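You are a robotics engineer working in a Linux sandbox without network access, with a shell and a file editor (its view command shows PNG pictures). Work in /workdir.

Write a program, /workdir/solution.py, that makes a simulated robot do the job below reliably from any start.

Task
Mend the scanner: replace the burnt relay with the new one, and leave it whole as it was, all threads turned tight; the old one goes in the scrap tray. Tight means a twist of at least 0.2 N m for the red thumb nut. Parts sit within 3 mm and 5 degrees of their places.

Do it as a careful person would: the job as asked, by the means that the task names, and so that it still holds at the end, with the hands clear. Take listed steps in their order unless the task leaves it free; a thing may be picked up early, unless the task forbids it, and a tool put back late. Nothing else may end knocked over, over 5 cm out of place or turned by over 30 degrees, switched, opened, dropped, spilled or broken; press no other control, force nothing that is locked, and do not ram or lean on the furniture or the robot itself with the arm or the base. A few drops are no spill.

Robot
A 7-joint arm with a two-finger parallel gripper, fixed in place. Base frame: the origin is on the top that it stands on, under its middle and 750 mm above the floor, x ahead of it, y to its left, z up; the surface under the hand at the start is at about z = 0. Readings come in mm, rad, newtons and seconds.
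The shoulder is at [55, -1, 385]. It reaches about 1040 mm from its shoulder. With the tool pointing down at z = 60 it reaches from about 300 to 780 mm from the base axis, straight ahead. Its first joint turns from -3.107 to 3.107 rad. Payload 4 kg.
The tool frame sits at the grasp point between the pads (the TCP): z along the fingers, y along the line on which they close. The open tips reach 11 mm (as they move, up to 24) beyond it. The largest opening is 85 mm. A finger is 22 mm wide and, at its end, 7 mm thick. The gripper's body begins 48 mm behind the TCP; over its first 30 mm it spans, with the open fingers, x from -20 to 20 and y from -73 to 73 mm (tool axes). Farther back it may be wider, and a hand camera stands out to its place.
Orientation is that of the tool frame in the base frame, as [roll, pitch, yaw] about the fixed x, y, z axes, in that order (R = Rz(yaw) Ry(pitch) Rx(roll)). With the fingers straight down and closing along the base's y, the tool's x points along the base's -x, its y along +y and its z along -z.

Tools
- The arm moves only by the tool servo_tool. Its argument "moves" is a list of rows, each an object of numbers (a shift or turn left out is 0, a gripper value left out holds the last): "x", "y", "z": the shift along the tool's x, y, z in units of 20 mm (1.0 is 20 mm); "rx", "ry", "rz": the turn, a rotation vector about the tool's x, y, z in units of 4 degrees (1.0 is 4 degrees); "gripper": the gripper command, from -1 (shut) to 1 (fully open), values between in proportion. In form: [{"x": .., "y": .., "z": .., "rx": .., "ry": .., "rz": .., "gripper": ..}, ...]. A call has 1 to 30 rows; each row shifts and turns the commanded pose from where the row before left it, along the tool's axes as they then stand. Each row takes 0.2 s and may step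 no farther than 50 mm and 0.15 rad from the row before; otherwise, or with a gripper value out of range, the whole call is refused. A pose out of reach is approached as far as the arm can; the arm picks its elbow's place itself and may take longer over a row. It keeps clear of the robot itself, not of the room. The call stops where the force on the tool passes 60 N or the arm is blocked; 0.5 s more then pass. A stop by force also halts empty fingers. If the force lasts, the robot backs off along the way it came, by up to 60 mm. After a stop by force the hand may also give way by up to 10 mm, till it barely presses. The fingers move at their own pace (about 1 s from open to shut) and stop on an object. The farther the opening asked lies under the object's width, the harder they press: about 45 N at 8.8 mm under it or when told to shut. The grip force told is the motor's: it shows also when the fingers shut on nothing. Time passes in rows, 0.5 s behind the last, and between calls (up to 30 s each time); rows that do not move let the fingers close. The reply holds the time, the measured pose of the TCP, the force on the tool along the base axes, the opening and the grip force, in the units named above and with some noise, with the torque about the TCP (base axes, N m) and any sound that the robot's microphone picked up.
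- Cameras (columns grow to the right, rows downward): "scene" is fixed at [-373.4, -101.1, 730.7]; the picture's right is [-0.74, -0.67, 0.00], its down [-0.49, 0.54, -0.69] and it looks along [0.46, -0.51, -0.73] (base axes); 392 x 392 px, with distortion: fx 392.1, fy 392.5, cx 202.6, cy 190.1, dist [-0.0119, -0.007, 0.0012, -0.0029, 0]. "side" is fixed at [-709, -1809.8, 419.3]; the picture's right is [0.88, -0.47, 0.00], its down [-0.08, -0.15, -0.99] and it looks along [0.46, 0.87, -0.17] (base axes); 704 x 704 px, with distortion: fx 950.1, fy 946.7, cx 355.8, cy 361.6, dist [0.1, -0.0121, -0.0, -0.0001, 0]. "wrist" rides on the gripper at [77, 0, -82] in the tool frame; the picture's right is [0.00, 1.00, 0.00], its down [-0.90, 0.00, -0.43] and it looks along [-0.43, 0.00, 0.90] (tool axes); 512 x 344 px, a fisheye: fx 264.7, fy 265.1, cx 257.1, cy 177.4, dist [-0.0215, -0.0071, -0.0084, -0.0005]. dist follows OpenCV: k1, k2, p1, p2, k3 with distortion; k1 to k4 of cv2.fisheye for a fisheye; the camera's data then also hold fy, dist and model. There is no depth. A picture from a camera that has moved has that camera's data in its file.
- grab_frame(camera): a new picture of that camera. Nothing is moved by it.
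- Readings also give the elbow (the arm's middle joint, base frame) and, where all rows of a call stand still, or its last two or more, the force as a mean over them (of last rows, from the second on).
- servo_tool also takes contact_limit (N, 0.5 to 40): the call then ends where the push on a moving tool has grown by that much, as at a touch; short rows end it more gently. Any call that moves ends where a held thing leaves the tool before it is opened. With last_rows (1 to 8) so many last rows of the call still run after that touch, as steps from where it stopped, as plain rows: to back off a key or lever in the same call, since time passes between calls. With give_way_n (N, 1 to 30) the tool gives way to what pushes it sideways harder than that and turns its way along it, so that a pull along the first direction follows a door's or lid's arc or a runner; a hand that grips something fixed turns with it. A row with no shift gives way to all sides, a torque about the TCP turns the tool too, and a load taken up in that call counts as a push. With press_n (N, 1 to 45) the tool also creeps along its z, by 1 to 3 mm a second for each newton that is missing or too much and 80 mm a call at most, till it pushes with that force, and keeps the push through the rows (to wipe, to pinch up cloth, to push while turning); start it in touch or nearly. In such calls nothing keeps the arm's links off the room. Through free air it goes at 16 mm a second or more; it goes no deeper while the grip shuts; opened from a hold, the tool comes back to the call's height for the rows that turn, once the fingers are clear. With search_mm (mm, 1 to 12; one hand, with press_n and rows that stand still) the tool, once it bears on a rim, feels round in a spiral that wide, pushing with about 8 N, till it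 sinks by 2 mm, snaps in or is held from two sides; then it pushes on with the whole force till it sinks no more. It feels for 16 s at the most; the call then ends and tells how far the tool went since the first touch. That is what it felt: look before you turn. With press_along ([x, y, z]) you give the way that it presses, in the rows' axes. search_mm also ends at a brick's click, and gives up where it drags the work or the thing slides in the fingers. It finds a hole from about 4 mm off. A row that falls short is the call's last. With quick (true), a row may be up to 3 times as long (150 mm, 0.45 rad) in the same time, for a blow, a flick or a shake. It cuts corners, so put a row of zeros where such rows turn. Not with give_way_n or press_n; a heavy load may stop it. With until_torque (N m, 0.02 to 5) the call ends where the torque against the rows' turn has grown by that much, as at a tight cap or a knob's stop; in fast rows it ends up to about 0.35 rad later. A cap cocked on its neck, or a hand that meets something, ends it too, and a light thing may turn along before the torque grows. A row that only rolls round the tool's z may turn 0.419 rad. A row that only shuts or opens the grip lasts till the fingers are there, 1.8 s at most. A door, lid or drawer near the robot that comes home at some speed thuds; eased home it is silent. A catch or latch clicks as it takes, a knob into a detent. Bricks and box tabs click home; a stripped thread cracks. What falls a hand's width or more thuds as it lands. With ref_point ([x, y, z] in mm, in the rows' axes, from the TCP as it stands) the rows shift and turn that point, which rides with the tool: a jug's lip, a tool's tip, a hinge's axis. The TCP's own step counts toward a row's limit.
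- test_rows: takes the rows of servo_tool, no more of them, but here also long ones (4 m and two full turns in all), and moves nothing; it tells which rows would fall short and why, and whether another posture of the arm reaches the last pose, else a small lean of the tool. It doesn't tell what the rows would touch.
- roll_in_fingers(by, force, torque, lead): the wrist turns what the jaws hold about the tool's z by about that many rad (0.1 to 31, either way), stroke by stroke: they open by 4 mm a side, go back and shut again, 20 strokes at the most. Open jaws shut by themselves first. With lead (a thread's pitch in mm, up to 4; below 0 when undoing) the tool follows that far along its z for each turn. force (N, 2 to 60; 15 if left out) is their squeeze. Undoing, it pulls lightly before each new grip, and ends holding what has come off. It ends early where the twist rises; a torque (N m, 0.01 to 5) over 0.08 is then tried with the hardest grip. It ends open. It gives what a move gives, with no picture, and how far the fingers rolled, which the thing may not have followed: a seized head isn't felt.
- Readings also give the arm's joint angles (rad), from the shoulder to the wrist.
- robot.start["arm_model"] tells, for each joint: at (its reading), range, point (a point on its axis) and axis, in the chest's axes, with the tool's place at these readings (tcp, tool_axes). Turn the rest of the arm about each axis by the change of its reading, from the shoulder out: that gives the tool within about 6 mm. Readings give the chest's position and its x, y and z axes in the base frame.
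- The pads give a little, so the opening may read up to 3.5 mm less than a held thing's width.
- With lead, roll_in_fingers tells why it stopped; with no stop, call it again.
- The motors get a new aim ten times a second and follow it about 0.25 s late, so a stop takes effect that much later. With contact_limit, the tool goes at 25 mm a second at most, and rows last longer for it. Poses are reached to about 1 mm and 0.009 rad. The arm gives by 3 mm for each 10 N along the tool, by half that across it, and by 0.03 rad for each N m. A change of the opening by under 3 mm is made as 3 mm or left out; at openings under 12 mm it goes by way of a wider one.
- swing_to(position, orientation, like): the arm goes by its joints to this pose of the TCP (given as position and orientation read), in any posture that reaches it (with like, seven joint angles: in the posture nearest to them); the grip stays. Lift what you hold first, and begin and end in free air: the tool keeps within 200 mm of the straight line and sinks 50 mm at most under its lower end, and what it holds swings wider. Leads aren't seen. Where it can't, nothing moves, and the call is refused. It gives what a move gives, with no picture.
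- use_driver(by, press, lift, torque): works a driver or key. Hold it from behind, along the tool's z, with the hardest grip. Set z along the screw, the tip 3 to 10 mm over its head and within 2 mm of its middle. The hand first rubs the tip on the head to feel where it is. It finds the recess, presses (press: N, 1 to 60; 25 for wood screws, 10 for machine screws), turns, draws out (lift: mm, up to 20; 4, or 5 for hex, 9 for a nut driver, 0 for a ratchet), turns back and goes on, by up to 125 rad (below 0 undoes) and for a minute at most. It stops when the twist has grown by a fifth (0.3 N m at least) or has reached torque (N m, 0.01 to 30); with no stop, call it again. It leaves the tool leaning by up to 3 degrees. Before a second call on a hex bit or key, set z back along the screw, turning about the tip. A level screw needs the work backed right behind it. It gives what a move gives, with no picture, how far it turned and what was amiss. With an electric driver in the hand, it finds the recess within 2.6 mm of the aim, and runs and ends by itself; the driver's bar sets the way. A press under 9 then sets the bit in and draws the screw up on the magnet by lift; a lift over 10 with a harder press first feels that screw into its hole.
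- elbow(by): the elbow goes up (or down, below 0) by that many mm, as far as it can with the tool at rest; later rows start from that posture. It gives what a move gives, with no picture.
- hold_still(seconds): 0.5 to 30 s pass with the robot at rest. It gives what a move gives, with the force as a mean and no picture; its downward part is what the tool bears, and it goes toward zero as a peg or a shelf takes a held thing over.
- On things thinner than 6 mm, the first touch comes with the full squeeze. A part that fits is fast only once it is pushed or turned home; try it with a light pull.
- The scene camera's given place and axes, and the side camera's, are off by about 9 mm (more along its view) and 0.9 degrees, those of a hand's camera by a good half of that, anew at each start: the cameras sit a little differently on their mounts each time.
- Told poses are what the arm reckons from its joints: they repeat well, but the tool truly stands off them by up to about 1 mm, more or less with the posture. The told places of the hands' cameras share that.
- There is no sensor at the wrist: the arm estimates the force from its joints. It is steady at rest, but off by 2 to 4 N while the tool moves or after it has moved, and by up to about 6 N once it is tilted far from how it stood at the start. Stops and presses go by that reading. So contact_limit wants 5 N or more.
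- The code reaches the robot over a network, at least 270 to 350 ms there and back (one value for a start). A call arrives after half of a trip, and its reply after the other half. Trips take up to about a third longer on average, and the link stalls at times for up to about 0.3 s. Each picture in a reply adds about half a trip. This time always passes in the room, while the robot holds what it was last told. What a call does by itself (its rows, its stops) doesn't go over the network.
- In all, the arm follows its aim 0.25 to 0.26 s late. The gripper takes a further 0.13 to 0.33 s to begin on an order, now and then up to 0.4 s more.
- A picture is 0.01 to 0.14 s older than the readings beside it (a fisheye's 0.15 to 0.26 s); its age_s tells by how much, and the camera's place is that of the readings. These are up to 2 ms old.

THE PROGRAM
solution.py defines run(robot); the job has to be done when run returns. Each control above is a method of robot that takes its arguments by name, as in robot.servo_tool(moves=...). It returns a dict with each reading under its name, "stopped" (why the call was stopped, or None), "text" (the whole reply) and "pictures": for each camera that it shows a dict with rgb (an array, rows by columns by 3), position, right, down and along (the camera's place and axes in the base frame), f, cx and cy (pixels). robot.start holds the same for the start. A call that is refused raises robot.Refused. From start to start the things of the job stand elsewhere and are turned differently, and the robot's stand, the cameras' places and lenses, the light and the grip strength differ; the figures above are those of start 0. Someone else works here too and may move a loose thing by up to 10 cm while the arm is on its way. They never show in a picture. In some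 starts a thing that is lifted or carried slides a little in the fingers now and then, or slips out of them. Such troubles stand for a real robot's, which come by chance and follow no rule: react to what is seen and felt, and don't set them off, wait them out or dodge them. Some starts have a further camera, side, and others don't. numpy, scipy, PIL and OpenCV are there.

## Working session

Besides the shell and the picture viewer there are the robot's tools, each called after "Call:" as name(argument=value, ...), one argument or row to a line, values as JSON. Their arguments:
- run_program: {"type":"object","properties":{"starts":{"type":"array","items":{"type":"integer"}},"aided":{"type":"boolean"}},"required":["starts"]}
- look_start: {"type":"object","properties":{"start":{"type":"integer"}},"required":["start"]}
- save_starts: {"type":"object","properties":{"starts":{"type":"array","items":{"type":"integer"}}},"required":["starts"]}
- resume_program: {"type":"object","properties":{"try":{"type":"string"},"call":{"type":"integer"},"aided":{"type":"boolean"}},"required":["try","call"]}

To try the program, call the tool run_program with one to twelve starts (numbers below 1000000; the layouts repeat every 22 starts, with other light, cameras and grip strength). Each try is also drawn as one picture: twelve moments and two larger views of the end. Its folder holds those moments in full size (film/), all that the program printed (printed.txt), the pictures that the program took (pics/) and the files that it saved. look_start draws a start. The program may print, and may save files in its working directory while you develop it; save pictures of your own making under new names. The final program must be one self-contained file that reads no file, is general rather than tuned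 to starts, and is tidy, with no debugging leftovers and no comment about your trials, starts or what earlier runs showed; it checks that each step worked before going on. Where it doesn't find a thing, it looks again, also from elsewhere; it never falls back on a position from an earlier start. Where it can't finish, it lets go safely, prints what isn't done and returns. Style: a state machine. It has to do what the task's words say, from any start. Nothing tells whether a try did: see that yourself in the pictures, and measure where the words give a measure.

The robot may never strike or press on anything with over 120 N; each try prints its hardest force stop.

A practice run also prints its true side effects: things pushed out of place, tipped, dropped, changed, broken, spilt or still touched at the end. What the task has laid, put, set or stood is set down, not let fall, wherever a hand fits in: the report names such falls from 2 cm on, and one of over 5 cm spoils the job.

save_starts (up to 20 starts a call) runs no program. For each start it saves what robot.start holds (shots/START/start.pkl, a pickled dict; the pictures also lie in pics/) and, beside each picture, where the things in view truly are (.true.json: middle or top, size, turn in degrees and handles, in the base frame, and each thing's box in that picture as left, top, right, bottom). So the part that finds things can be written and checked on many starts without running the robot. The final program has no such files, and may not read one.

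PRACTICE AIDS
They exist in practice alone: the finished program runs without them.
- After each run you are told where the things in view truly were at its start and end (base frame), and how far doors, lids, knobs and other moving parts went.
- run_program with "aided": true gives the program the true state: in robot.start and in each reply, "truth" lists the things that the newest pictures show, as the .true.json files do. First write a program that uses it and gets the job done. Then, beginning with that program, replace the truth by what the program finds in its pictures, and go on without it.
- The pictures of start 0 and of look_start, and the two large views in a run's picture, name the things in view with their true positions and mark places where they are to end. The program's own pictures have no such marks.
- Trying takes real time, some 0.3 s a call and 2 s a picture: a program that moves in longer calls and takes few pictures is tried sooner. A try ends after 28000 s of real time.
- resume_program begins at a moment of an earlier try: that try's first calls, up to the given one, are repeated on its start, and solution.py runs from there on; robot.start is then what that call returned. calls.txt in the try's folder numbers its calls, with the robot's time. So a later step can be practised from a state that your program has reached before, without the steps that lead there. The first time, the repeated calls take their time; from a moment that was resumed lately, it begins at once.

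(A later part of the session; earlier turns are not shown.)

Call:
run_program(
  starts=[0,1,3,5,9,13],
)

```text
start 0: the program ran to its end; ended at 1183 s after 532 calls; force stops 0; side effects: none; picture: runs/014_start0/film.png
truly, at the start (base frame, mm): relay scanner middle [9.0, -340.0, 54.0], turned -146.0 degrees; orange hold-down bar middle [9.0, -340.0, 63.0], turned -146.0 degrees; driver board middle [9.0, -340.0, 81.0], turned -146.0 degrees; shield plate middle [9.0, -340.0, 101.0], turned -146.0 degrees; blue relay middle [54.0, -310.0, 39.0], turned -146.0 degrees; blue relay middle [24.0, -330.0, 39.0], turned -146.0 degrees; new relay middle [47.0, -735.0, 8.0], turned 50.0 degrees; blue relay middle [-36.0, -370.0, 39.0], turned -146.0 degrees; red thumb nut middle [82.0, -292.0, 103.0], turned -146.0 degrees; red thumb nut middle [-64.0, -389.0, 103.0], turned -146.0 degrees; burnt relay middle [-6.0, -350.0, 39.0], turned -146.0 degrees; scrap tray top [55.0, -563.0, 4.0], turned 145.0 degrees; scanner leaflet middle [302.0, -521.0, 133.0], turned -90.0 degrees; scrap tray middle [55.0, -563.0, 15.0], turned 145.0 degrees
truly, at the end (base frame, mm): relay scanner middle [9.0, -340.0, 54.0], turned -146.0 degrees; orange hold-down bar middle [8.0, -340.0, 63.0], turned -146.0 degrees; driver board middle [8.0, -339.0, 81.0], turned -146.0 degrees; shield plate middle [9.0, -340.0, 101.0], turned -146.0 degrees; blue relay middle [54.0, -310.0, 39.0], turned -146.0 degrees; blue relay middle [24.0, -330.0, 39.0], turned -146.0 degrees; new relay middle [-6.0, -350.0, 39.0], turned -146.0 degrees; blue relay middle [-36.0, -370.0, 39.0], turned -146.0 degrees; red thumb nut middle [82.0, -291.0, 103.0], turned -24.0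 degrees; red thumb nut middle [-64.0, -389.0, 103.0], turned -75.0 degrees; burnt relay middle [55.0, -560.0, 20.0], turned -90.0 degrees; scrap tray top [55.0, -563.0, 4.0], turned 145.0 degrees; scrap tray middle [55.0, -563.0, 15.0], turned 145.0 degrees; scanner leaflet middle [302.0, -521.0, 133.0], turned -90.0 degrees; relay holder middle [-79.0, -667.0, 8.0], turned -82.0 degrees
find_scanner: row 24 steps farther than a row can; nothing moved
solution.py:1093: UserWarning: Gimbal lock detected. Setting third angle to zero since it is not possible to uniquely determine all angles.
  place, quality = locate(views, thing.shape, thing.rests, centre, span, allowed, tilt)
scrap: the burnt relay is not borne at the height of the tray's floor
scrap: the burnt relay is not borne at the height of the tray's floor
screw_down: the second thumb nut is not tight yet
screw_down: the second thumb nut is not tight yet
Done: the new relay is in, the scanner is closed and the burnt relay is in the scrap tray.

start 1: the program ran to its end; ended at 361 s after 149 calls; force stops 0; side effects: none; picture: runs/014_start1/film.png
truly, at the start (base frame, mm): relay scanner middle [70.0, 316.0, 54.0], turned 29.0 degrees; orange hold-down bar middle [70.0, 316.0, 63.0], turned 29.0 degrees; driver board middle [70.0, 316.0, 81.0], turned 29.0 degrees; shield plate middle [70.0, 316.0, 101.0], turned 29.0 degrees; blue relay middle [22.0, 290.0, 39.0], turned 29.0 degrees; blue relay middle [54.0, 307.0, 39.0], turned 29.0 degrees; new relay middle [228.0, 758.0, 8.0], turned -151.0 degrees; blue relay middle [117.0, 342.0, 39.0], turned 29.0 degrees; red thumb nut middle [-8.0, 274.0, 103.0], turned 29.0 degrees; red thumb nut middle [147.0, 358.0, 103.0],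 turned 29.0 degrees; burnt relay middle [85.0, 325.0, 39.0], turned 29.0 degrees; scrap tray top [2.0, 546.0, 4.0], turned -75.0 degrees; scanner leaflet middle [-181.0, 563.0, 133.0], turned 90.0 degrees; scrap tray middle [2.0, 546.0, 15.0], turned -75.0 degrees; relay holder middle [150.0, 564.0, 8.0], turned 72.0 degrees
truly, at the end (base frame, mm): relay scanner middle [70.0, 316.0, 54.0], turned 29.0 degrees; orange hold-down bar middle [70.0, 316.0, 63.0], turned 29.0 degrees; driver board middle [70.0, 316.0, 81.0], turned 29.0 degrees; shield plate middle [70.0, 316.0, 101.0], turned 29.0 degrees; blue relay middle [22.0, 290.0, 39.0], turned 29.0 degrees; blue relay middle [54.0, 307.0, 39.0], turned 29.0 degrees; new relay middle [175.0, 484.0, 16.0], turned 104.0 degrees; blue relay middle [117.0, 342.0, 39.0], turned 29.0 degrees; red thumb nut middle [-8.0, 274.0, 103.0], turned 29.0 degrees; red thumb nut middle [184.0, 261.0, 8.0], turned 18.0 degrees; burnt relay middle [85.0, 325.0, 39.0], turned 29.0 degrees; scrap tray top [2.0, 546.0, 4.0], turned -75.0 degrees; scrap tray middle [2.0, 546.0, 15.0], turned -75.0 degrees; scanner leaflet middle [-181.0, 563.0, 133.0], turned 90.0 degrees; relay holder middle [150.0, 564.0, 8.0], turned 72.0 degrees
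solution.py:1093: UserWarning: Gimbal lock detected. Setting third angle to zero since it is not possible to uniquely determine all angles.
  place, quality = locate(views, thing.shape, thing.rests, centre, span, allowed, tilt)
unscrew: the fingers met something on their way down
unscrew: the fingers met something on their way down
unscrew: the fingers met something on their way down
unscrew: the fingers met something on their way down
unscrew: the fingers met something on their way down
unscrew: the fingers met something on their way down
Not finished: the new relay is not in the scanner; the first thumb nut is not in the scanner; the burnt relay is not in the scrap tray.

start 3: the program ran to its end; ended at 98 s after 37 calls; force stops 0; side effects: rs relay2 is still touched; picture: runs/014_start3/film.png
truly, at the start (base frame, mm): relay scanner middle [339.0, -141.0, 54.0], turned 9.0 degrees; orange hold-down bar middle [339.0, -141.0, 63.0], turned 9.0 degrees; driver board middle [339.0, -141.0, 81.0], turned 9.0 degrees; shield plate middle [339.0, -141.0, 101.0], turned 9.0 degrees; blue relay middle [286.0, -150.0, 39.0], turned 9.0 degrees; blue relay middle [322.0, -144.0, 39.0], turned 9.0 degrees; new relay middle [627.0, -268.0, 13.0], turned -34.0 degrees; blue relay middle [393.0, -133.0, 39.0], turned 9.0 degrees; red thumb nut middle [253.0, -155.0, 103.0], turned 9.0 degrees; red thumb nut middle [426.0, -127.0, 103.0], turned 9.0 degrees; burnt relay middle [357.0, -139.0, 39.0], turned 9.0 degrees; scrap tray top [609.0, -68.0, 4.0], turned -111.0 degrees; scrap tray middle [609.0, -68.0, 15.0], turned -111.0 degrees; scanner leaflet middle [440.0, 128.0, 133.0], turned 0.0 degrees; relay holder middle [605.0, -236.0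, 8.0], turned -34.0 degrees
truly, at the end (base frame, mm): relay scanner middle [339.0, -141.0, 54.0], turned 9.0 degrees; orange hold-down bar middle [339.0, -141.0, 63.0], turned 9.0 degrees; driver board middle [339.0, -141.0, 81.0], turned 9.0 degrees; shield plate middle [339.0, -141.0, 101.0], turned 9.0 degrees; blue relay middle [286.0, -150.0, 39.0], turned 9.0 degrees; blue relay middle [322.0, -144.0, 39.0], turned 9.0 degrees; new relay middle [558.0, -183.0, 184.0], turned -14.0 degrees; blue relay middle [393.0, -133.0, 39.0], turned 9.0 degrees; red thumb nut middle [253.0, -155.0, 103.0], turned 9.0 degrees; red thumb nut middle [426.0, -127.0, 103.0], turned 9.0 degrees; burnt relay middle [357.0, -139.0, 39.0], turned 9.0 degrees; scrap tray top [609.0, -68.0, 4.0], turned -111.0 degrees; relay holder middle [605.0, -236.0, 8.0], turned -34.0 degrees; scrap tray middle [609.0, -68.0, 15.0], turned -111.0 degrees; scanner leaflet middle [440.0, 128.0, 133.0], turned 0.0 degrees; black patch lead middle [934.0, -195.0, 3.0]
stand_relay: the new relay is not borne at the height of the bench
park: no clear way
park: no clear way
park: no clear way
park: no clear way
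park: no clear way
park: no clear way
give_up: no clear way
Not finished: the new relay is not in the scanner; the burnt relay is not in the scrap tray.

start 5: the program ran to its end; ended at 682 s after 332 calls; force stops 0; side effects: none; picture: runs/014_start5/film.png
truly, at the start (base frame, mm): relay scanner middle [362.0, -96.0, 54.0], turned -5.0 degrees; orange hold-down bar middle [362.0, -96.0, 63.0], turned -5.0 degrees; driver board middle [362.0, -96.0, 81.0], turned -5.0 degrees; shield plate middle [362.0, -96.0, 101.0], turned -5.0 degrees; blue relay middle [309.0, -91.0, 39.0], turned -5.0 degrees; blue relay middle [344.0, -94.0, 39.0], turned -5.0 degrees; new relay middle [557.0, -61.0, 8.0], turned -109.0 degrees; blue relay middle [416.0, -100.0, 39.0], turned -5.0 degrees; red thumb nut middle [275.0, -89.0, 103.0], turned -5.0 degrees; red thumb nut middle [450.0, -103.0, 103.0], turned -5.0 degrees; burnt relay middle [380.0, -97.0, 39.0], turned -5.0 degrees; scrap tray top [667.0, -26.0, 4.0], turned -2.0 degrees; relay holder middle [658.0, -223.0, 8.0], turned -14.0 degrees
truly, at the end (base frame, mm): relay scanner middle [362.0, -96.0, 54.0], turned -5.0 degrees; orange hold-down bar middle [361.0, -96.0, 63.0], turned -5.0 degrees; driver board middle [361.0, -97.0, 81.0], turned -5.0 degrees; shield plate middle [362.0, -96.0, 101.0], turned -5.0 degrees; blue relay middle [308.0, -92.0, 39.0], turned -5.0 degrees; blue relay middle [344.0, -95.0, 39.0], turned -5.0 degrees; new relay middle [380.0, -97.0, 39.0], turned 175.0 degrees; blue relay middle [415.0, -101.0, 39.0], turned -5.0 degrees; red thumb nut middle [515.0, -135.0, 8.0], turned -79.0 degrees; red thumb nut middle [522.0, -63.0, 8.0], turned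 144.0 degrees; burnt relay middle [668.0, -25.0, 20.0], turned -2.0 degrees; scrap tray top [667.0, -26.0, 4.0], turned -2.0 degrees; scanner leaflet middle [481.0, 175.0, 133.0], turned 1.0 degrees; scrap tray middle [667.0, -26.0, 15.0], turned -2.0 degrees; relay holder middle [658.0, -223.0, 8.0], turned -14.0 degrees
solution.py:1093: UserWarning: Gimbal lock detected. Setting third angle to zero since it is not possible to uniquely determine all angles.
  place, quality = locate(views, thing.shape, thing.rests, centre, span, allowed, tilt)
fetch: row 3 steps farther than a row can; nothing moved
fetch: row 3 steps farther than a row can; nothing moved
fetch: row 3 steps farther than a row can; nothing moved
fetch: row 3 steps farther than a row can; nothing moved
fetch: row 3 steps farther than a row can; nothing moved
fetch: row 3 steps farther than a row can; nothing moved
Not finished: the first thumb nut is not in the scanner; the second thumb nut is not in the scanner.

start 9: the program crashed; ended at 11 s after 5 calls; force stops 0; side effects: none; picture: runs/014_start9/film.png
truly, at the start (base frame, mm): relay scanner middle [280.0, 368.0, 54.0], turned -10.0 degrees; orange hold-down bar middle [280.0, 368.0, 63.0], turned -10.0 degrees; driver board middle [280.0, 368.0, 81.0], turned -10.0 degrees; shield plate middle [280.0, 368.0, 101.0], turned -10.0 degrees; blue relay middle [227.0, 377.0, 39.0], turned -10.0 degrees; blue relay middle [262.0, 371.0, 39.0], turned -10.0 degrees; new relay middle [508.0, 443.0, 13.0], turned -56.0 degrees; blue relay middle [333.0, 359.0, 39.0], turned -10.0 degrees; red thumb nut middle [193.0, 383.0, 103.0], turned -10.0 degrees; red thumb nut middle [366.0, 353.0, 103.0], turned -10.0 degrees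; burnt relay middle [297.0, 365.0, 39.0], turned -10.0 degrees; scrap tray top [414.0, 573.0, 4.0], turned 52.0 degrees; relay holder middle [474.0, 464.0, 8.0], turned 34.0 degrees; scanner leaflet middle [92.0, 541.0, 133.0], turned 43.0 degrees
truly, at the end (base frame, mm): relay scanner middle [280.0, 368.0, 54.0], turned -10.0 degrees; orange hold-down bar middle [280.0, 368.0, 63.0], turned -10.0 degrees; driver board middle [280.0, 368.0, 81.0], turned -10.0 degrees; shield plate middle [280.0, 368.0, 101.0], turned -10.0 degrees; blue relay middle [227.0, 377.0, 39.0], turned -10.0 degrees; blue relay middle [262.0, 371.0, 39.0], turned -10.0 degrees; new relay middle [508.0, 443.0, 13.0], turned -56.0 degrees; blue relay middle [333.0, 359.0, 39.0], turned -10.0 degrees; red thumb nut middle [193.0, 383.0, 103.0], turned -10.0 degrees; red thumb nut middle [366.0, 353.0, 103.0], turned -10.0 degrees; burnt relay middle [297.0, 365.0, 39.0], turned -10.0 degrees; scrap tray top [414.0, 573.0, 4.0], turned 52.0 degrees; scanner leaflet middle [92.0, 541.0, 133.0], turned 43.0 degrees
find_scanner: the hand camera does not show the scanner
Traceback (most recent call last):
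  File "solution.py", line 1585, in run
    Job(robot).run()
    ~~~~~~~~~~~~~~^^
  File "solution.py", line 1021, in run
    state = state()
  File "solution.py", line 1561, in back_off
    arm.draw_up(max(arm.height + 20, 150 if apart(arm.tool, self.scanner.place) < 110 else 0), 15)
                                            ~~~~~^^^^^^^^^^^^^^^^^^^^^^^^^^^^^^
  File "solution.py", line 83, in apart
    return np.linalg.norm(a[:2, 3] - b[:2, 3])
                                     ~^^^^^^^
TypeError: 'NoneType' object is not subscriptable

start 13: the program ran to its end; ended at 742 s after 335 calls; force stops 0; side effects: none; picture: runs/014_start13/film.png
truly, at the start (base frame, mm): relay scanner middle [450.0, -137.0, 54.0], turned -29.0 degrees; orange hold-down bar middle [450.0, -137.0, 63.0], turned -29.0 degrees; driver board middle [450.0, -137.0, 81.0], turned -29.0 degrees; shield plate middle [450.0, -137.0, 101.0], turned -29.0 degrees; blue relay middle [403.0, -110.0, 39.0], turned -29.0 degrees; blue relay middle [435.0, -128.0, 39.0], turned -29.0 degrees; new relay middle [624.0, -107.0, 8.0], turned 80.0 degrees; blue relay middle [497.0, -163.0, 39.0], turned -29.0 degrees; red thumb nut middle [373.0, -94.0, 103.0], turned -29.0 degrees; red thumb nut middle [527.0, -180.0, 103.0], turned -29.0 degrees; burnt relay middle [466.0, -145.0, 39.0], turned -29.0 degrees; scrap tray top [737.0, -85.0, 4.0], turned 15.0 degrees; relay holder middle [672.0, -223.0, 8.0], turned 31.0 degrees; scanner leaflet middle [480.0, 112.0, 133.0], turned 1.0 degrees
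truly, at the end (base frame, mm): relay scanner middle [450.0, -137.0, 54.0], turned -29.0 degrees; orange hold-down bar middle [450.0, -137.0, 63.0], turned -29.0 degrees; driver board middle [450.0, -137.0, 81.0], turned -29.0 degrees; shield plate middle [428.0, -256.0, 10.0], turned -30.0 degrees; blue relay middle [403.0, -110.0, 39.0], turned -29.0 degrees; blue relay middle [434.0, -128.0, 39.0], turned -29.0 degrees; new relay middle [466.0, -146.0, 39.0], turned -29.0 degrees; blue relay middle [497.0, -163.0, 39.0], turned -29.0 degrees; red thumb nut middle [619.0, -136.0, 8.0], turned 119.0 degrees; red thumb nut middle [396.0, -319.0, 8.0], turned 60.0 degrees; burnt relay middle [737.0, -85.0, 20.0], turned -7.0 degrees; scrap tray top [737.0, -85.0, 4.0], turned 15.0 degrees; scanner leaflet middle [480.0, 112.0, 133.0], turned 1.0 degrees; relay holder middle [672.0, -223.0, 8.0], turned 31.0 degrees; scrap tray middle [737.0, -85.0, 15.0], turned 15.0 degrees
solution.py:1093: UserWarning: Gimbal lock detected. Setting third angle to zero since it is not possible to uniquely determine all angles.
  place, quality = locate(views, thing.shape, thing.rests, centre, span, allowed, tilt)
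stand_relay: the fingers shut to 0 mm on the new relay
fetch: row 3 steps farther than a row can; nothing moved
fetch: row 3 steps farther than a row can; nothing moved
fetch: row 3 steps farther than a row can; nothing moved
fetch: row 3 steps farther than a row can; nothing moved
fetch: row 3 steps farther than a row can; nothing moved
fetch: row 3 steps farther than a row can; nothing moved
Not finished: the shield plate is not in the scanner; the first thumb nut is not in the scanner; the second thumb nut is not in the scanner.
```

```bash
cd /workdir; wc -l src/*.py; cat src/10_head.py src/20_shapes.py src/30_models.py
```

```text
   94 src/10_head.py
  114 src/20_shapes.py
  113 src/30_models.py
  154 src/40_view.py
  143 src/50_find.py
  271 src/60_arm.py
   98 src/70_plan.py
  598 src/80_job.py
 1585 total
"""Replace the burnt relay of the scanner and close the scanner again.

Lengths are in mm, forces in N, headings and leans in degrees.  A pose is a
4 x 4 matrix in the base frame unless its name says otherwise.
"""
import collections
import copy
import itertools

import cv2
import numpy as np
from scipy.spatial.transform import Rotation


# ---------------------------------------------------------------- geometry

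UP = np.array([0.0, 0.0, 1.0])
ARM_AXIS = np.array([60.0, 0.0, 0.0])


def pose(position=(0, 0, 0), axes=np.eye(3)):
    matrix = np.eye(4)
    matrix[:3, :3], matrix[:3, 3] = axes, position
    return matrix


def turn(vector):
    return Rotation.from_rotvec(vector).as_matrix()


def turn_vector(axes):
    return Rotation.from_matrix(axes).as_rotvec()


def flat(x, y, heading=0.0, z=0.0):
    """An upright pose."""
    return pose((x, y, z), turn(UP * np.radians(heading)))


def down(heading, lean=0.0):
    """Tool axes with the camera side toward heading; a lean swings the fingers that way too."""
    return turn(UP * np.radians(heading)) @ np.diag([1.0, -1.0, -1.0]) @ turn([0, np.radians(lean), 0])


def shifted(matrix, shift):
    return pose(matrix[:3, 3] + shift, matrix[:3, :3])


def at_height(matrix, z):
    return shifted(matrix, UP * (z - matrix[2, 3]))


def apply(matrix, points):
    return np.asarray(points, float) @ matrix[:3, :3].T + matrix[:3, 3]


def inverse(matrix):
    return pose(-matrix[:3, 3] @ matrix[:3, :3], matrix[:3, :3].T)


def unit(heading):
    return np.array([np.cos(np.radians(heading)), np.sin(np.radians(heading)), 0.0])


def bearing(vector):
    return np.degrees(np.arctan2(vector[1], vector[0]))


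def wrap(angle, period=360.0):
    return (angle + period / 2) % period - period / 2


def azimuth(point):
    return bearing(point[:2] - ARM_AXIS[:2])


def radius(point):
    return np.hypot(point[..., 0] - ARM_AXIS[0], point[..., 1] - ARM_AXIS[1])


def apart(a, b):
    """Level distance between two poses."""
    return np.linalg.norm(a[:2, 3] - b[:2, 3])


def angle_between(a, b):
    return np.degrees(np.arccos(np.clip(a @ b, -1, 1)))


def finger_reach(opening):
    """How far the finger tips stand beyond the TCP."""
    return np.sqrt(57.15 ** 2 - (opening / 2 - 5.3) ** 2) - 33.15



# ---------------------------------------------------------------- shapes

# A tone is a mix of red, green and blue that is higher inside a shape than around it.
RED = np.array([1.0, -0.5, -0.5])
GREEN = np.array([-0.8, 1.3, -0.5])
BLUE = np.array([-0.8, -0.2, 1.0])
ORANGE = np.array([1.0, -0.3, -0.7])
LIGHT = np.array([0.33, 0.34, 0.33])
CREAM = np.array([1.0, 0.3, -1.0])
WHITE_ON_BLUE = np.array([0.8, 0.2, 0.0])
WHITE_ON_ORANGE = np.array([0.0, 0.2, 0.8])
DARK = -LIGHT


def rectangle(length, width, x=0.0, y=0.0):
    return np.array([[1, 1], [-1, 1], [-1, -1], [1, -1]]) * [length / 2, width / 2] + [x, y]


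def circle(diameter, x=0.0, y=0.0, sides=24):
    angles = np.arange(sides) * 2 * np.pi / sides
    return np.stack([np.cos(angles), np.sin(angles)], 1) * diameter / 2 + [x, y]


class Shape:
    """Convex blocks and flat marks, kept as points on their edges and as planes that hide."""

    def __init__(self, spacing=4.0):
        self.spacing = spacing
        self.edges = np.zeros((0, 6, 3))    # point, tangent, outward, two face normals, tone
        self.solids = []
        self.corners = np.zeros((0, 3))

    def _edge(self, start, end, outward, first, second, tone):
        length = np.linalg.norm(end - start)
        count = max(1, int(length / self.spacing + 0.37))
        rows = np.tile([start, (end - start) / length, outward, first, second, tone], (count, 1, 1))
        rows[:, 0] += np.outer((np.arange(count) + 0.5) / count, end - start)
        self.edges = np.concatenate([self.edges, rows])

    @staticmethod
    def _sides(outline, z):
        points = np.column_stack([outline, np.full(len(outline), z)])
        following = np.roll(points, -1, 0)
        normals = np.cross(following - points, UP)
        return points, following, normals / np.linalg.norm(normals, axis=1, keepdims=True)

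    def mark(self, outline, z, tone, facing=1):
        for start, end, normal in zip(*self._sides(outline, z)):
            self._edge(start, end, normal, UP * facing, np.zeros(3), tone)
        return self

    def block(self, outline, low, high, tone=None):
        points, following, normals = self._sides(outline, low)
        rise = UP * (high - low)
        offsets = np.append((points * normals).sum(1), [high, -low])
        self.solids.append((np.vstack([normals, UP, -UP]), offsets))
        self.corners = np.vstack([self.corners, points, points + rise])
        if tone is not None:
            for start, end, normal, before in zip(points, following, normals, np.roll(normals, 1, 0)):
                self._edge(start, end, normal - UP, normal, -UP, tone)
                self._edge(start + rise, end + rise, normal + UP, normal, UP, tone)
                self._edge(start, start + rise, normal + before, normal, before, tone)
        return self

    def add(self, other, place=np.eye(4), edges=True):
        """Take in another shape; without its edges it only hides."""
        if edges:
            rows = other.edges.copy()
            rows[:, :5] = rows[:, :5] @ place[:3, :3].T
            rows[:, 0] += place[:3, 3]
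            self.edges = np.concatenate([self.edges, rows])
        for normals, offsets in other.solids:
            normals = normals @ place[:3, :3].T
            self.solids.append((normals, offsets + normals @ place[:3, 3]))
        self.corners = np.vstack([self.corners, apply(place, other.corners)])
        return self

    @property
    def middle(self):
        return (self.corners.min(0) + self.corners.max(0)) / 2

    def hides(self, eye, points, skin=0.15):
        """Which points lie behind a block, seen from the eye."""
        hidden, rays = np.zeros(len(points), bool), (points - eye).T
        for normals, offsets in self.solids:
            speed = normals @ rays
            speed[np.abs(speed) < 1e-9] = 1e-9
            crossing = (offsets - skin - normals @ eye)[:, None] / speed
            enter = np.where(speed < 0, crossing, 0).max(0)
            leave = np.where(speed > 0, crossing, 1).min(0)
            hidden |= np.maximum(enter, 0) < np.minimum(leave, 1)
        return hidden

    def outline(self, eye):
        """The edge points that show as a border of the shape, seen from the eye."""
        sight = eye - self.edges[:, 0]
        sight /= np.linalg.norm(sight, axis=1, keepdims=True)
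        first, second = (self.edges[:, 3] * sight).sum(1), (self.edges[:, 4] * sight).sum(1)
        is_mark = ~self.edges[:, 4].any(1)
        rows = self.edges[np.where(is_mark, first > 0.2, first * second < 0)]
        return rows[~self.hides(eye, rows[:, 0] + 0.3 * rows[:, 2])]


def hand_shape(opening):
    """The fingers and their links, in the tool frame."""
    shape, half, tip = Shape(), opening / 2, finger_reach(opening)
    for side in (-1, 1):
        shape.block(rectangle(25, 10, 0, side * (half + 4.5)), tip - 40, tip + 1)
        shape.block(rectangle(31, 32, 0, side * (half + 15)), tip - 62, tip - 36)
        shape.block(rectangle(42, 68, 0, side * 43), -100, tip - 52)
    return shape.block(rectangle(48, 60), -120, -52)


# ---------------------------------------------------------------- the things

POSTS = (-88.0, 88.0)
POST_TOP = 107.0
SOCKETS = (-54.0, -18.0, 18.0, 54.0)
SOCKET_FLOOR, SOCKET_RIM = 23.5, 31.0
NUT_SEAT = 95.0
RELAY_MIDDLE = np.array([0.0, 0.0, 19.0])


def chassis_shape():
    shape = Shape().block(rectangle(236, 126), 0, 14.4).block(rectangle(220, 110), 14.4, 22.6)
    shape.mark(rectangle(220, 110), 22.6, GREEN)
    for x in POSTS:
        shape.block(circle(13, x, sides=6), 22.6, 55).block(circle(6, x, sides=6), 55, POST_TOP)
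    for x in SOCKETS:
        shape.block(rectangle(17, 27, x), 22.6, SOCKET_RIM - 0.5)
    return shape


def relay_shape(tone, label=None):
    shape = Shape(2.3).block(rectangle(15.8, 27.7), 7.2, 31, tone).block(rectangle(10, 20), 0, 7, DARK)
    return shape if label is None else shape.mark(rectangle(9.5, 16.4), 31.1, label)


def bar_shape():
    shape = Shape().block(rectangle(200, 22), 0, 10, ORANGE)
    for x in POSTS:
        shape.block(circle(15.3, x, sides=16), 10, 16.4, WHITE_ON_ORANGE)
    return shape


def driver_shape():
    shape = Shape().block(rectangle(200, 54), 0, 1.7, GREEN).block(rectangle(40, 21.6), 1.7, 17, -GREEN)
    for x in POSTS:
        shape.block(circle(15.2, x, sides=16), 1.7, 20.3, LIGHT)
    for x in (-60, -38, 38, 60):
        shape.block(rectangle(7.5, 19.8, x), 1.7, 5.4, -GREEN)
    return shape


def shield_shape():
    shape = Shape().block(rectangle(200, 56), 0, 4).mark(rectangle(200, 56), 4, LIGHT)
    for x in (-66, -58, -50, -42, 42, 50, 58, 66):
        shape.mark(rectangle(2.8, 35.7, x), 4.6, DARK)
    return shape.block(rectangle(49, 11.5), 4, 19.5, DARK)


def leaflet_shape():
    """The sloping card; the origin is the middle of its foot and it rises toward +y."""
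    card = Shape(30).block(rectangle(420, 306, 0, 153), -6, 0).mark(rectangle(420, 306, 0, 153), 0, CREAM)
    shape = Shape().add(card, pose((0, 0, 5.6), turn([np.radians(60), 0, 0])))
    for back, height in ((45, 60), (90, 140), (135, 220)):
        shape.block(rectangle(420, 200 - back, 0, 100 + back / 2), 0, height)
    return shape


CHASSIS, BAR, DRIVER, SHIELD, LEAFLET = chassis_shape(), bar_shape(), driver_shape(), shield_shape(), leaflet_shape()
GOOD_RELAY, BURNT_RELAY = relay_shape(BLUE, WHITE_ON_BLUE), relay_shape(DARK)
NUT = Shape().block(circle(12, sides=8), 0, 5.7).block(circle(25.6), 5.7, 16.6, RED)
NUT.mark(circle(6.5, sides=10), 16.6, -RED)
TRAY = Shape().block(rectangle(110, 100), 0, 10).block(rectangle(110, 100), 10, 29.8, RED)
HOLDER = Shape().block(rectangle(60, 60), 0, 6.5, DARK).block(rectangle(20, 30), 6.5, 15.7)
HOLDER.mark(rectangle(11, 21), 15.7, DARK)
STAND = Shape().block(rectangle(230, 357, 15, 43.5), 0, 104).block(circle(64, -50, 168, 8), 0, 1200)
STAND.block(circle(120, 60, 0, 8), 0, 450)
WALL = Shape().block(rectangle(3000, 100, 0, 290), 0, 1200)


def resting(shape, about_x, about_y, middle):
    """A shape's pose on the bench after a turn, with its middle over the origin."""
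    axes = turn(np.radians([about_x, about_y, 0]))
    shift = -axes @ middle
    return pose((*shift[:2], -(shape.corners @ axes[2]).min()), axes)


UPRIGHT = [np.eye(4)]
RELAY_RESTS = [resting(GOOD_RELAY, *angles, RELAY_MIDDLE) for angles in ((0, 0), (0, 90), (90, 0), (180, 0))]

FITTED, LOOSE, HELD, SCRAPPED, LOST = 'fitted', 'loose', 'held', 'scrapped', 'lost'


class Thing:
    """Something on the bench; its place is None while it is not known."""

    def __init__(self, name, shape, place=None, rests=UPRIGHT):
        self.name, self.shape, self.place, self.rests = name, shape, place, rests

    @property
    def middle(self):
        return apply(self.place, self.shape.middle)

    @property
    def top(self):
        return apply(self.place, self.shape.corners)[:, 2].max()


class Part(Thing):
    """A part of the scanner: its seat there, and the height and width at which it is pinched."""

    def __init__(self, name, shape, seat, height, width, rests=UPRIGHT, where=FITTED):
        super().__init__(name, shape, None, rests)
        self.seat, self.height, self.width, self.where = seat, height, width, where
        self.in_hand = None


def solids_of(things):
    shape = Shape()
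    for thing in things:
        shape.add(thing.shape, thing.place, edges=False)
    return shape
```

```bash
cd /workdir; cat src/40_view.py src/50_find.py
```

```text
# ---------------------------------------------------------------- pictures

class View:
    """One picture with its camera; a hand's view also knows where the fingers are in the way."""

    def __init__(self, picture, tool=None, opening=None, mount=np.zeros(6)):
        self.image = cv2.GaussianBlur(np.asarray(picture['rgb'], np.float32), (0, 0), 0.6)
        self.told = pose(picture['position'], np.array([picture[k] for k in ('right', 'down', 'along')]).T)
        self.focal = np.array([picture['f'], picture.get('fy', picture['f'])])
        self.centre = np.array([picture['cx'], picture['cy']])
        self.fisheye = picture.get('model') == 'fisheye'
        self.distortion = np.append(picture.get('dist', []), np.zeros(5))
        self.mount = mount
        self.screen = Shape() if tool is None else Shape().add(hand_shape(opening), tool)

    def behind(self, things):
        """The same view, knowing that these things hide what lies behind them."""
        view = copy.copy(self)
        view.screen = solids_of(things).add(self.screen)
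        return view

    def camera(self, mount=None):
        mount = self.mount if mount is None else mount
        return self.told @ pose(mount[:3], turn(np.radians(mount[3:])))

    @property
    def eye(self):
        return self.camera()[:3, 3]

    def project(self, points, mount=None):
        """Pixels of points; those outside the lens's field go far off the picture."""
        local, k = apply(inverse(self.camera(mount)), points), self.distortion
        off_axis = np.hypot(local[..., 0], local[..., 1]) + 1e-9
        angle = np.arctan2(off_axis, local[..., 2])
        if self.fisheye:
            plane = local[..., :2] * (angle * np.polyval([*k[3::-1], 1], angle ** 2) / off_axis)[..., None]
        else:
            x, y = (local[..., i] / np.maximum(local[..., 2], 1e-3) for i in (0, 1))
            square = x * x + y * y
            gain = np.polyval([k[4], k[1], k[0], 1], square)
            plane = np.stack([x * gain + 2 * k[2] * x * y + k[3] * (square + 2 * x * x),
                              y * gain + 2 * k[3] * x * y + k[2] * (square + 2 * y * y)], -1)
        plane[angle > (0.98 if self.fisheye else 0.85)] = -10
        return plane * self.focal + self.centre

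    def inside(self, pixels, margin=2):
        height, width = self.image.shape[:2]
        return ((pixels >= margin) & (pixels <= [width - 1 - margin, height - 1 - margin])).all(-1)

    def colours(self, pixels):
        pixels = np.asarray(pixels, np.float32)
        return cv2.remap(self.image, pixels[..., 0], pixels[..., 1], cv2.INTER_LINEAR,
                         borderMode=cv2.BORDER_REPLICATE)

    def shows(self, points):
        points = np.asarray(points, float)
        hidden = self.screen.hides(self.eye, points.reshape(-1, 3), 0).reshape(points.shape[:-1])
        return self.inside(self.project(points)) & ~hidden


class Borders:
    """Where a view shows the borders of a shape, looked for within so many pixels of its pose."""

    def __init__(self, view, shape, place, reach):
        rows = shape.outline(apply(inverse(place), view.eye))
        rows = rows[view.shows(apply(place, rows[:, 0] + rows[:, 2]))]
        pixels, ahead, outward = (view.project(apply(place, rows[:, 0] + step))
                                  for step in (0, 0.1 * rows[:, 1], 0.1 * rows[:, 2]))
        good = view.inside(pixels) & view.inside(ahead) & (np.linalg.norm(ahead - pixels, axis=1) > 1e-3)
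        rows, pixels, along, outward = rows[good], pixels[good], (ahead - pixels)[good], (outward - pixels)[good]
        along /= np.linalg.norm(along, axis=1, keepdims=True)
        normals = along[:, ::-1] * [1, -1]
        self.normals = normals * np.sign((normals * outward).sum(1, keepdims=True))
        self.view, self.points = view, rows[:, 0]
        self.offsets, self.strength = np.zeros(len(rows)), np.zeros(len(rows))
        if len(rows):
            self._search(pixels, along, rows[:, 5], reach)
        self.targets = (pixels * self.normals).sum(1) + self.offsets

    def _search(self, pixels, along, tones, reach):
        steps = np.arange(-reach - 1.5, reach + 1.6, 0.5)
        lines = pixels[:, None] + steps[None, :, None] * self.normals[:, None]
        colours = sum(self.view.colours(lines + side * along[:, None]) for side in (-0.8, 0, 0.8)) / 3
        profile = np.einsum('nsc,nc->ns', colours, tones)
        drop, steps = profile[:, :-4] - profile[:, 4:], steps[2:-2]
        before, middle, after = drop[:, :-2], drop[:, 1:-1], drop[:, 2:]
        peaks = np.where((middle >= before) & (middle > after), np.maximum(middle, 0), 0)
        best = (np.sqrt(peaks) * np.exp(-0.5 * (steps[1:-1] / reach) ** 2)).argmax(1)
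        before, middle, after, peak = (a[np.arange(len(best)), best] for a in (before, middle, after, peaks))
        fraction = (before - after) / np.minimum(before - 2 * middle + after, -1e-6)
        self.offsets = steps[1:-1][best] + 0.25 * np.clip(fraction, -1, 1)
        self.strength = np.clip((peak - 4) / 16, 0, 1)

    def misses(self, place, mount=None):
        return (self.view.project(apply(place, self.points), mount) * self.normals).sum(1) - self.targets


def settle(measure, start, play, reaches):
    """Fit parameters to borders; measure(values, reach) gives a miss function and the borders' strength.

    Each parameter is held to its start within its play, and a play of 0 fixes it.  The last
    parameter is the pixels by which blur swells every shape.
    """
    values, play = np.array(start, float), np.array(play, float)
    free = np.flatnonzero(play)
    for reach in reaches:
        miss, strength = measure(values, reach)
        if len(strength) < 6:
            break
        base = miss(values)
        slopes = np.stack([(miss(values + 0.02 * np.eye(len(values))[i]) - base) / 0.02 for i in free], 1)
        step = np.zeros(len(free))
        for scale in np.geomspace(reach, max(0.5, reach / 5), 5):
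            weights = strength / (1 + ((base + slopes @ step) / scale) ** 2) ** 2 / max(0.6, scale) ** 2
            normal = slopes.T @ (slopes * weights[:, None]) + np.diag(play[free] ** -2.0)
            step = -np.linalg.solve(normal, slopes.T @ (weights * base) + (values - start)[free] / play[free] ** 2)
        values[free] += step
    miss, strength = measure(values, 2.0)
    support = strength * np.exp(-0.5 * (miss(values) / 0.9) ** 2)
    return values, support.sum() / max(len(support), 12)


def nudged(place, values, axes=np.eye(3)):
    """A pose shifted (mm) and turned about its origin (degrees) along the given axes."""
    return pose(place[:3, 3] + axes @ values[:3], turn(axes @ np.radians(values[3:6])) @ place[:3, :3])


def fit(views, shape, place, play, axes=np.eye(3), reaches=(6, 4, 3, 2, 2)):
    """The pose that lays a shape's borders on the views, and the share of them that is confirmed."""
    def measure(values, reach):
        found = [Borders(view, shape, nudged(place, values, axes), reach) for view in views]
        return (lambda v: np.concatenate([b.misses(nudged(place, v, axes)) for b in found]) + v[6],
                np.concatenate([b.strength for b in found]))

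    values, quality = settle(measure, np.zeros(7), [*play, 0.15], reaches)
    return nudged(place, values, axes), quality


def fit_mount(views, shape, place):
    """How the hand's camera truly sits, from views of one thing on the bench from several sides."""
    def measure(values, reach):
        for view in views:
            view.mount = values[6:12]
        found = [Borders(view, shape, nudged(place, values), reach) for view in views]
        return (lambda v: np.concatenate([b.misses(nudged(place, v), v[6:12]) for b in found]) + v[12],
                np.concatenate([b.strength for b in found]))

    start = np.concatenate([np.zeros(6), views[0].mount, [0]])
    play = [20, 20, 0, 0, 0, 10, 8, 8, 8, 1.5, 1.5, 1.5, 0.3]
    values, quality = settle(measure, start, play, (14, 12, 9, 6, 4, 3, 2, 2))
    return values[6:12], nudged(place, values), quality


# ---------------------------------------------------------------- finding things

def bench_grid(centre, count, cell):
    """Points on the bench, count cells to each side of a centre; the first index runs along x."""
    steps = np.arange(-count, count + 1) * cell
    return np.stack(np.broadcast_arrays(steps[:, None] + centre[0], steps[None] + centre[1], 0.0), -1)


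def border_maps(view, grid, tone, directions):
    """For each direction, how clearly the tone drops that way at each point of a level grid."""
    pixels = view.project(grid)
    level = cv2.GaussianBlur(view.colours(pixels) @ tone.astype(np.float32), (0, 0), 0.8)
    slope_x, slope_y = np.gradient(level)
    size = np.hypot(slope_x, slope_y) + 1e-6
    weight = np.minimum(size / 6, 1) * cv2.erode(view.inside(pixels).astype(np.uint8), np.ones((5, 5)))
    ways = circle(2, sides=directions).astype(np.float32)
    agreement = np.maximum(np.tensordot(ways, -np.array([slope_x, slope_y]) / size, 1), 0)
    return weight * np.square(np.square(agreement))


def guesses(views, shape, rest, centre, span, directions=24):
    """The likeliest poses of a resting shape within a span of a centre, by a vote of its edges."""
    rows = Shape().add(shape, rest).edges
    rows = rows[np.abs(rows[:, 1, 2]) < 0.9]
    rows = rows[np.linspace(0, len(rows) - 1, min(len(rows), 90)).astype(int)]
    size = np.linalg.norm(rows[:, 0, :2], axis=1).max()
    cell = max(min(size / 12, 4.0), span / 130, 1.0)
    inner, border = int(span / cell), int(size / cell) + 1
    grid, width = bench_grid(centre, inner + border, cell), 2 * inner + 1
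    keys = [(round(row[0, 2] / cell), *row[5]) for row in rows]
    maps = {key: sum(border_maps(view, grid + UP * key[0] * cell, np.array(key[1:]), directions) for view in views)
            for key in set(keys)}
    outward = np.degrees(np.arctan2(rows[:, 2, 1], rows[:, 2, 0]))
    best, best_heading = np.zeros((width, width), np.float32), np.zeros((width, width))
    for heading in np.arange(0, 360, np.degrees(2 * cell / size)):
        cells = np.round(apply(flat(0, 0, heading), rows[:, 0])[:, :2] / cell).astype(int) + border
        ways = np.round((outward + heading) * directions / 360).astype(int) % directions
        score = sum(maps[key][way][i:i + width, j:j + width] for key, way, (i, j) in zip(keys, ways, cells))
        best_heading[score > best] = heading
        best = np.maximum(best, score)
    peaks = np.argwhere((best == cv2.dilate(best, np.ones((9, 9)))) & (best > 0.1 * len(rows)))
    peaks = peaks[np.argsort(-best[tuple(peaks.T)])[:40]]
    return [(flat(*grid[i + border, j + border, :2], best_heading[i, j]) @ rest, best[i, j] / len(rows))
            for i, j in peaks]


def locate(views, shape, rests, centre, span, allowed=lambda place: True, tilt=0.0):
    """The resting pose of a shape that the views confirm best, and how well they do."""
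    def plausible(place):
        return allowed(place) and any(view.shows(apply(place, shape.middle)) for view in views)

    def best_of(places):
        fits = (fit(views, shape, place, [10, 10, tilt / 2, tilt, tilt, 10]) for place in places)
        return max(fits, key=lambda found: found[1])

    votes = sorted((guess for rest in rests for guess in guesses(views, shape, rest, centre, span)),
                   key=lambda guess: -guess[1])
    likeliest = [place for place, _ in votes if plausible(place)][:8]
    if not likeliest:
        return None, 0.0
    place, _ = best_of(likeliest)
    middle = flat(*apply(place, shape.middle)[:2])
    return best_of(middle @ flat(0, 0, heading) @ inverse(middle) @ place for heading in (0, 90, 180, 270))


def front_edge(views, leaflet, things):
    """The straight step in brightness where the bench ends, as a pose whose +y side is the top."""
    corners, best = solids_of(things).corners, (0.0, None)
    for angle in np.arange(-8, 8.1, 0.5):
        frame = leaflet @ flat(0, 0, angle)
        across = apply(inverse(frame), corners)[:, 1].min() - np.arange(0.0, 350, 3)
        lines = np.stack(np.broadcast_arrays(np.arange(-250.0, 251, 10)[None], across[:, None], 0.0), -1)
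        steps = []
        for view in views:
            inner, outer = (view.project(apply(frame, lines + [0, side, 0])) for side in (4, -4))
            steps.append(np.clip((view.colours(outer) - view.colours(inner)).mean(2) / 16, -1, 1) * view.inside(outer))
        scores = np.abs(np.mean(steps, (0, 2))) * np.linspace(1, 0.6, len(across))
        if scores.max() > best[0]:
            best = scores.max(), frame @ flat(0, across[scores.argmax()])
    return best[1] if best[0] > 0.25 else leaflet @ flat(0, apply(inverse(leaflet), corners)[:, 1].min())


def stamp(canvas, cells, margin):
    """Fill the hull of some cells, grown by a margin."""
    grown = (cells[:, None] + circle(2 * margin, sides=12)[None]).reshape(-1, 2)
    cv2.fillConvexPoly(canvas, cv2.convexHull(np.round(grown[:, ::-1] * 16).astype(np.int32)), 1, shift=4)
    return canvas


class Bench:
    """A map of the bare top between the leaflet and the front edge."""

    CELL, COUNT = 4.0, 215

    def __init__(self, views, leaflet, edge, things):
        self.grid = bench_grid(ARM_AXIS, self.COUNT, self.CELL)
        self.leaflet, self.edge = leaflet, edge
        strip = self.holds(self.grid)
        points, known = self.grid[strip], solids_of(things)
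        bare = np.zeros(len(points), bool)
        for view in views:
            spread = cv2.morphologyEx(view.image, cv2.MORPH_GRADIENT, np.ones((3, 3))).max(2)
            even = spread < 6 + 0.07 * view.image.mean(2)
            near = np.linalg.norm(points - view.eye, axis=1) < 2 * view.eye[2]
            seen = np.flatnonzero(view.shows(points) & near & ~bare)
            seen = seen[~known.hides(view.eye, points[seen], -4)]
            columns, rows = np.round(view.project(points[seen])).astype(int).T
            bare[seen] = even[rows, columns]
        self.bare = np.zeros(strip.shape, np.uint8)
        self.bare[strip] = bare
        self.bare = cv2.medianBlur(self.bare | self.footprints(things, 24), 3) & strip

    def holds(self, points):
        outward = self.edge[:3, 0] * np.sign(self.edge[:3, 0] @ (self.leaflet[:3, 3] - ARM_AXIS))
        return ((apply(inverse(self.leaflet), points)[..., 1] < 0) & (apply(inverse(self.edge), points)[..., 1] > 0)
                & ((points - ARM_AXIS) @ outward > -20))

    def footprints(self, things, margin):
        covered = np.zeros(self.grid.shape[:2], np.uint8)
        for thing in things:
            cells = (apply(thing.place, thing.shape.corners) - ARM_AXIS)[:, :2] / self.CELL + self.COUNT
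            stamp(covered, cells, margin / self.CELL)
        return covered

    def spots(self, outline, things, margin, stride=2):
        """Rows of x, y and heading, in easy reach, where an outline lies on bare top clear of the things."""
        free = self.bare & ~self.footprints(things, 1)
        left, top, width, height = cv2.boundingRect(free)
        window = np.s_[max(top - 1, 0):top + height + 1, max(left - 1, 0):left + width + 1]
        taken, grid = 1 - free[window].astype(np.float32), self.grid[window][::stride, ::stride]
        handy = (radius(grid) > 270) & (radius(grid) < 685)
        size, found = int((np.linalg.norm(outline, axis=1).max() + margin) / self.CELL) + 2, []
        for heading in bearing(self.edge[:, 0]) + np.arange(0, 180, 15):
            cells = apply(flat(0, 0, heading), np.vstack([outline, -outline]))[:, :2] / self.CELL + size
            kernel = stamp(np.zeros((2 * size + 1,) * 2, np.float32), cells, margin / self.CELL)
            points = grid[(cv2.filter2D(taken, -1, kernel)[::stride, ::stride] < 0.5) & handy]
            found += [points + UP * heading, points + UP * (heading + 180)]
        return np.vstack(found)

    def rule_out(self, thing):
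        self.bare &= ~self.footprints([thing], 4)
```

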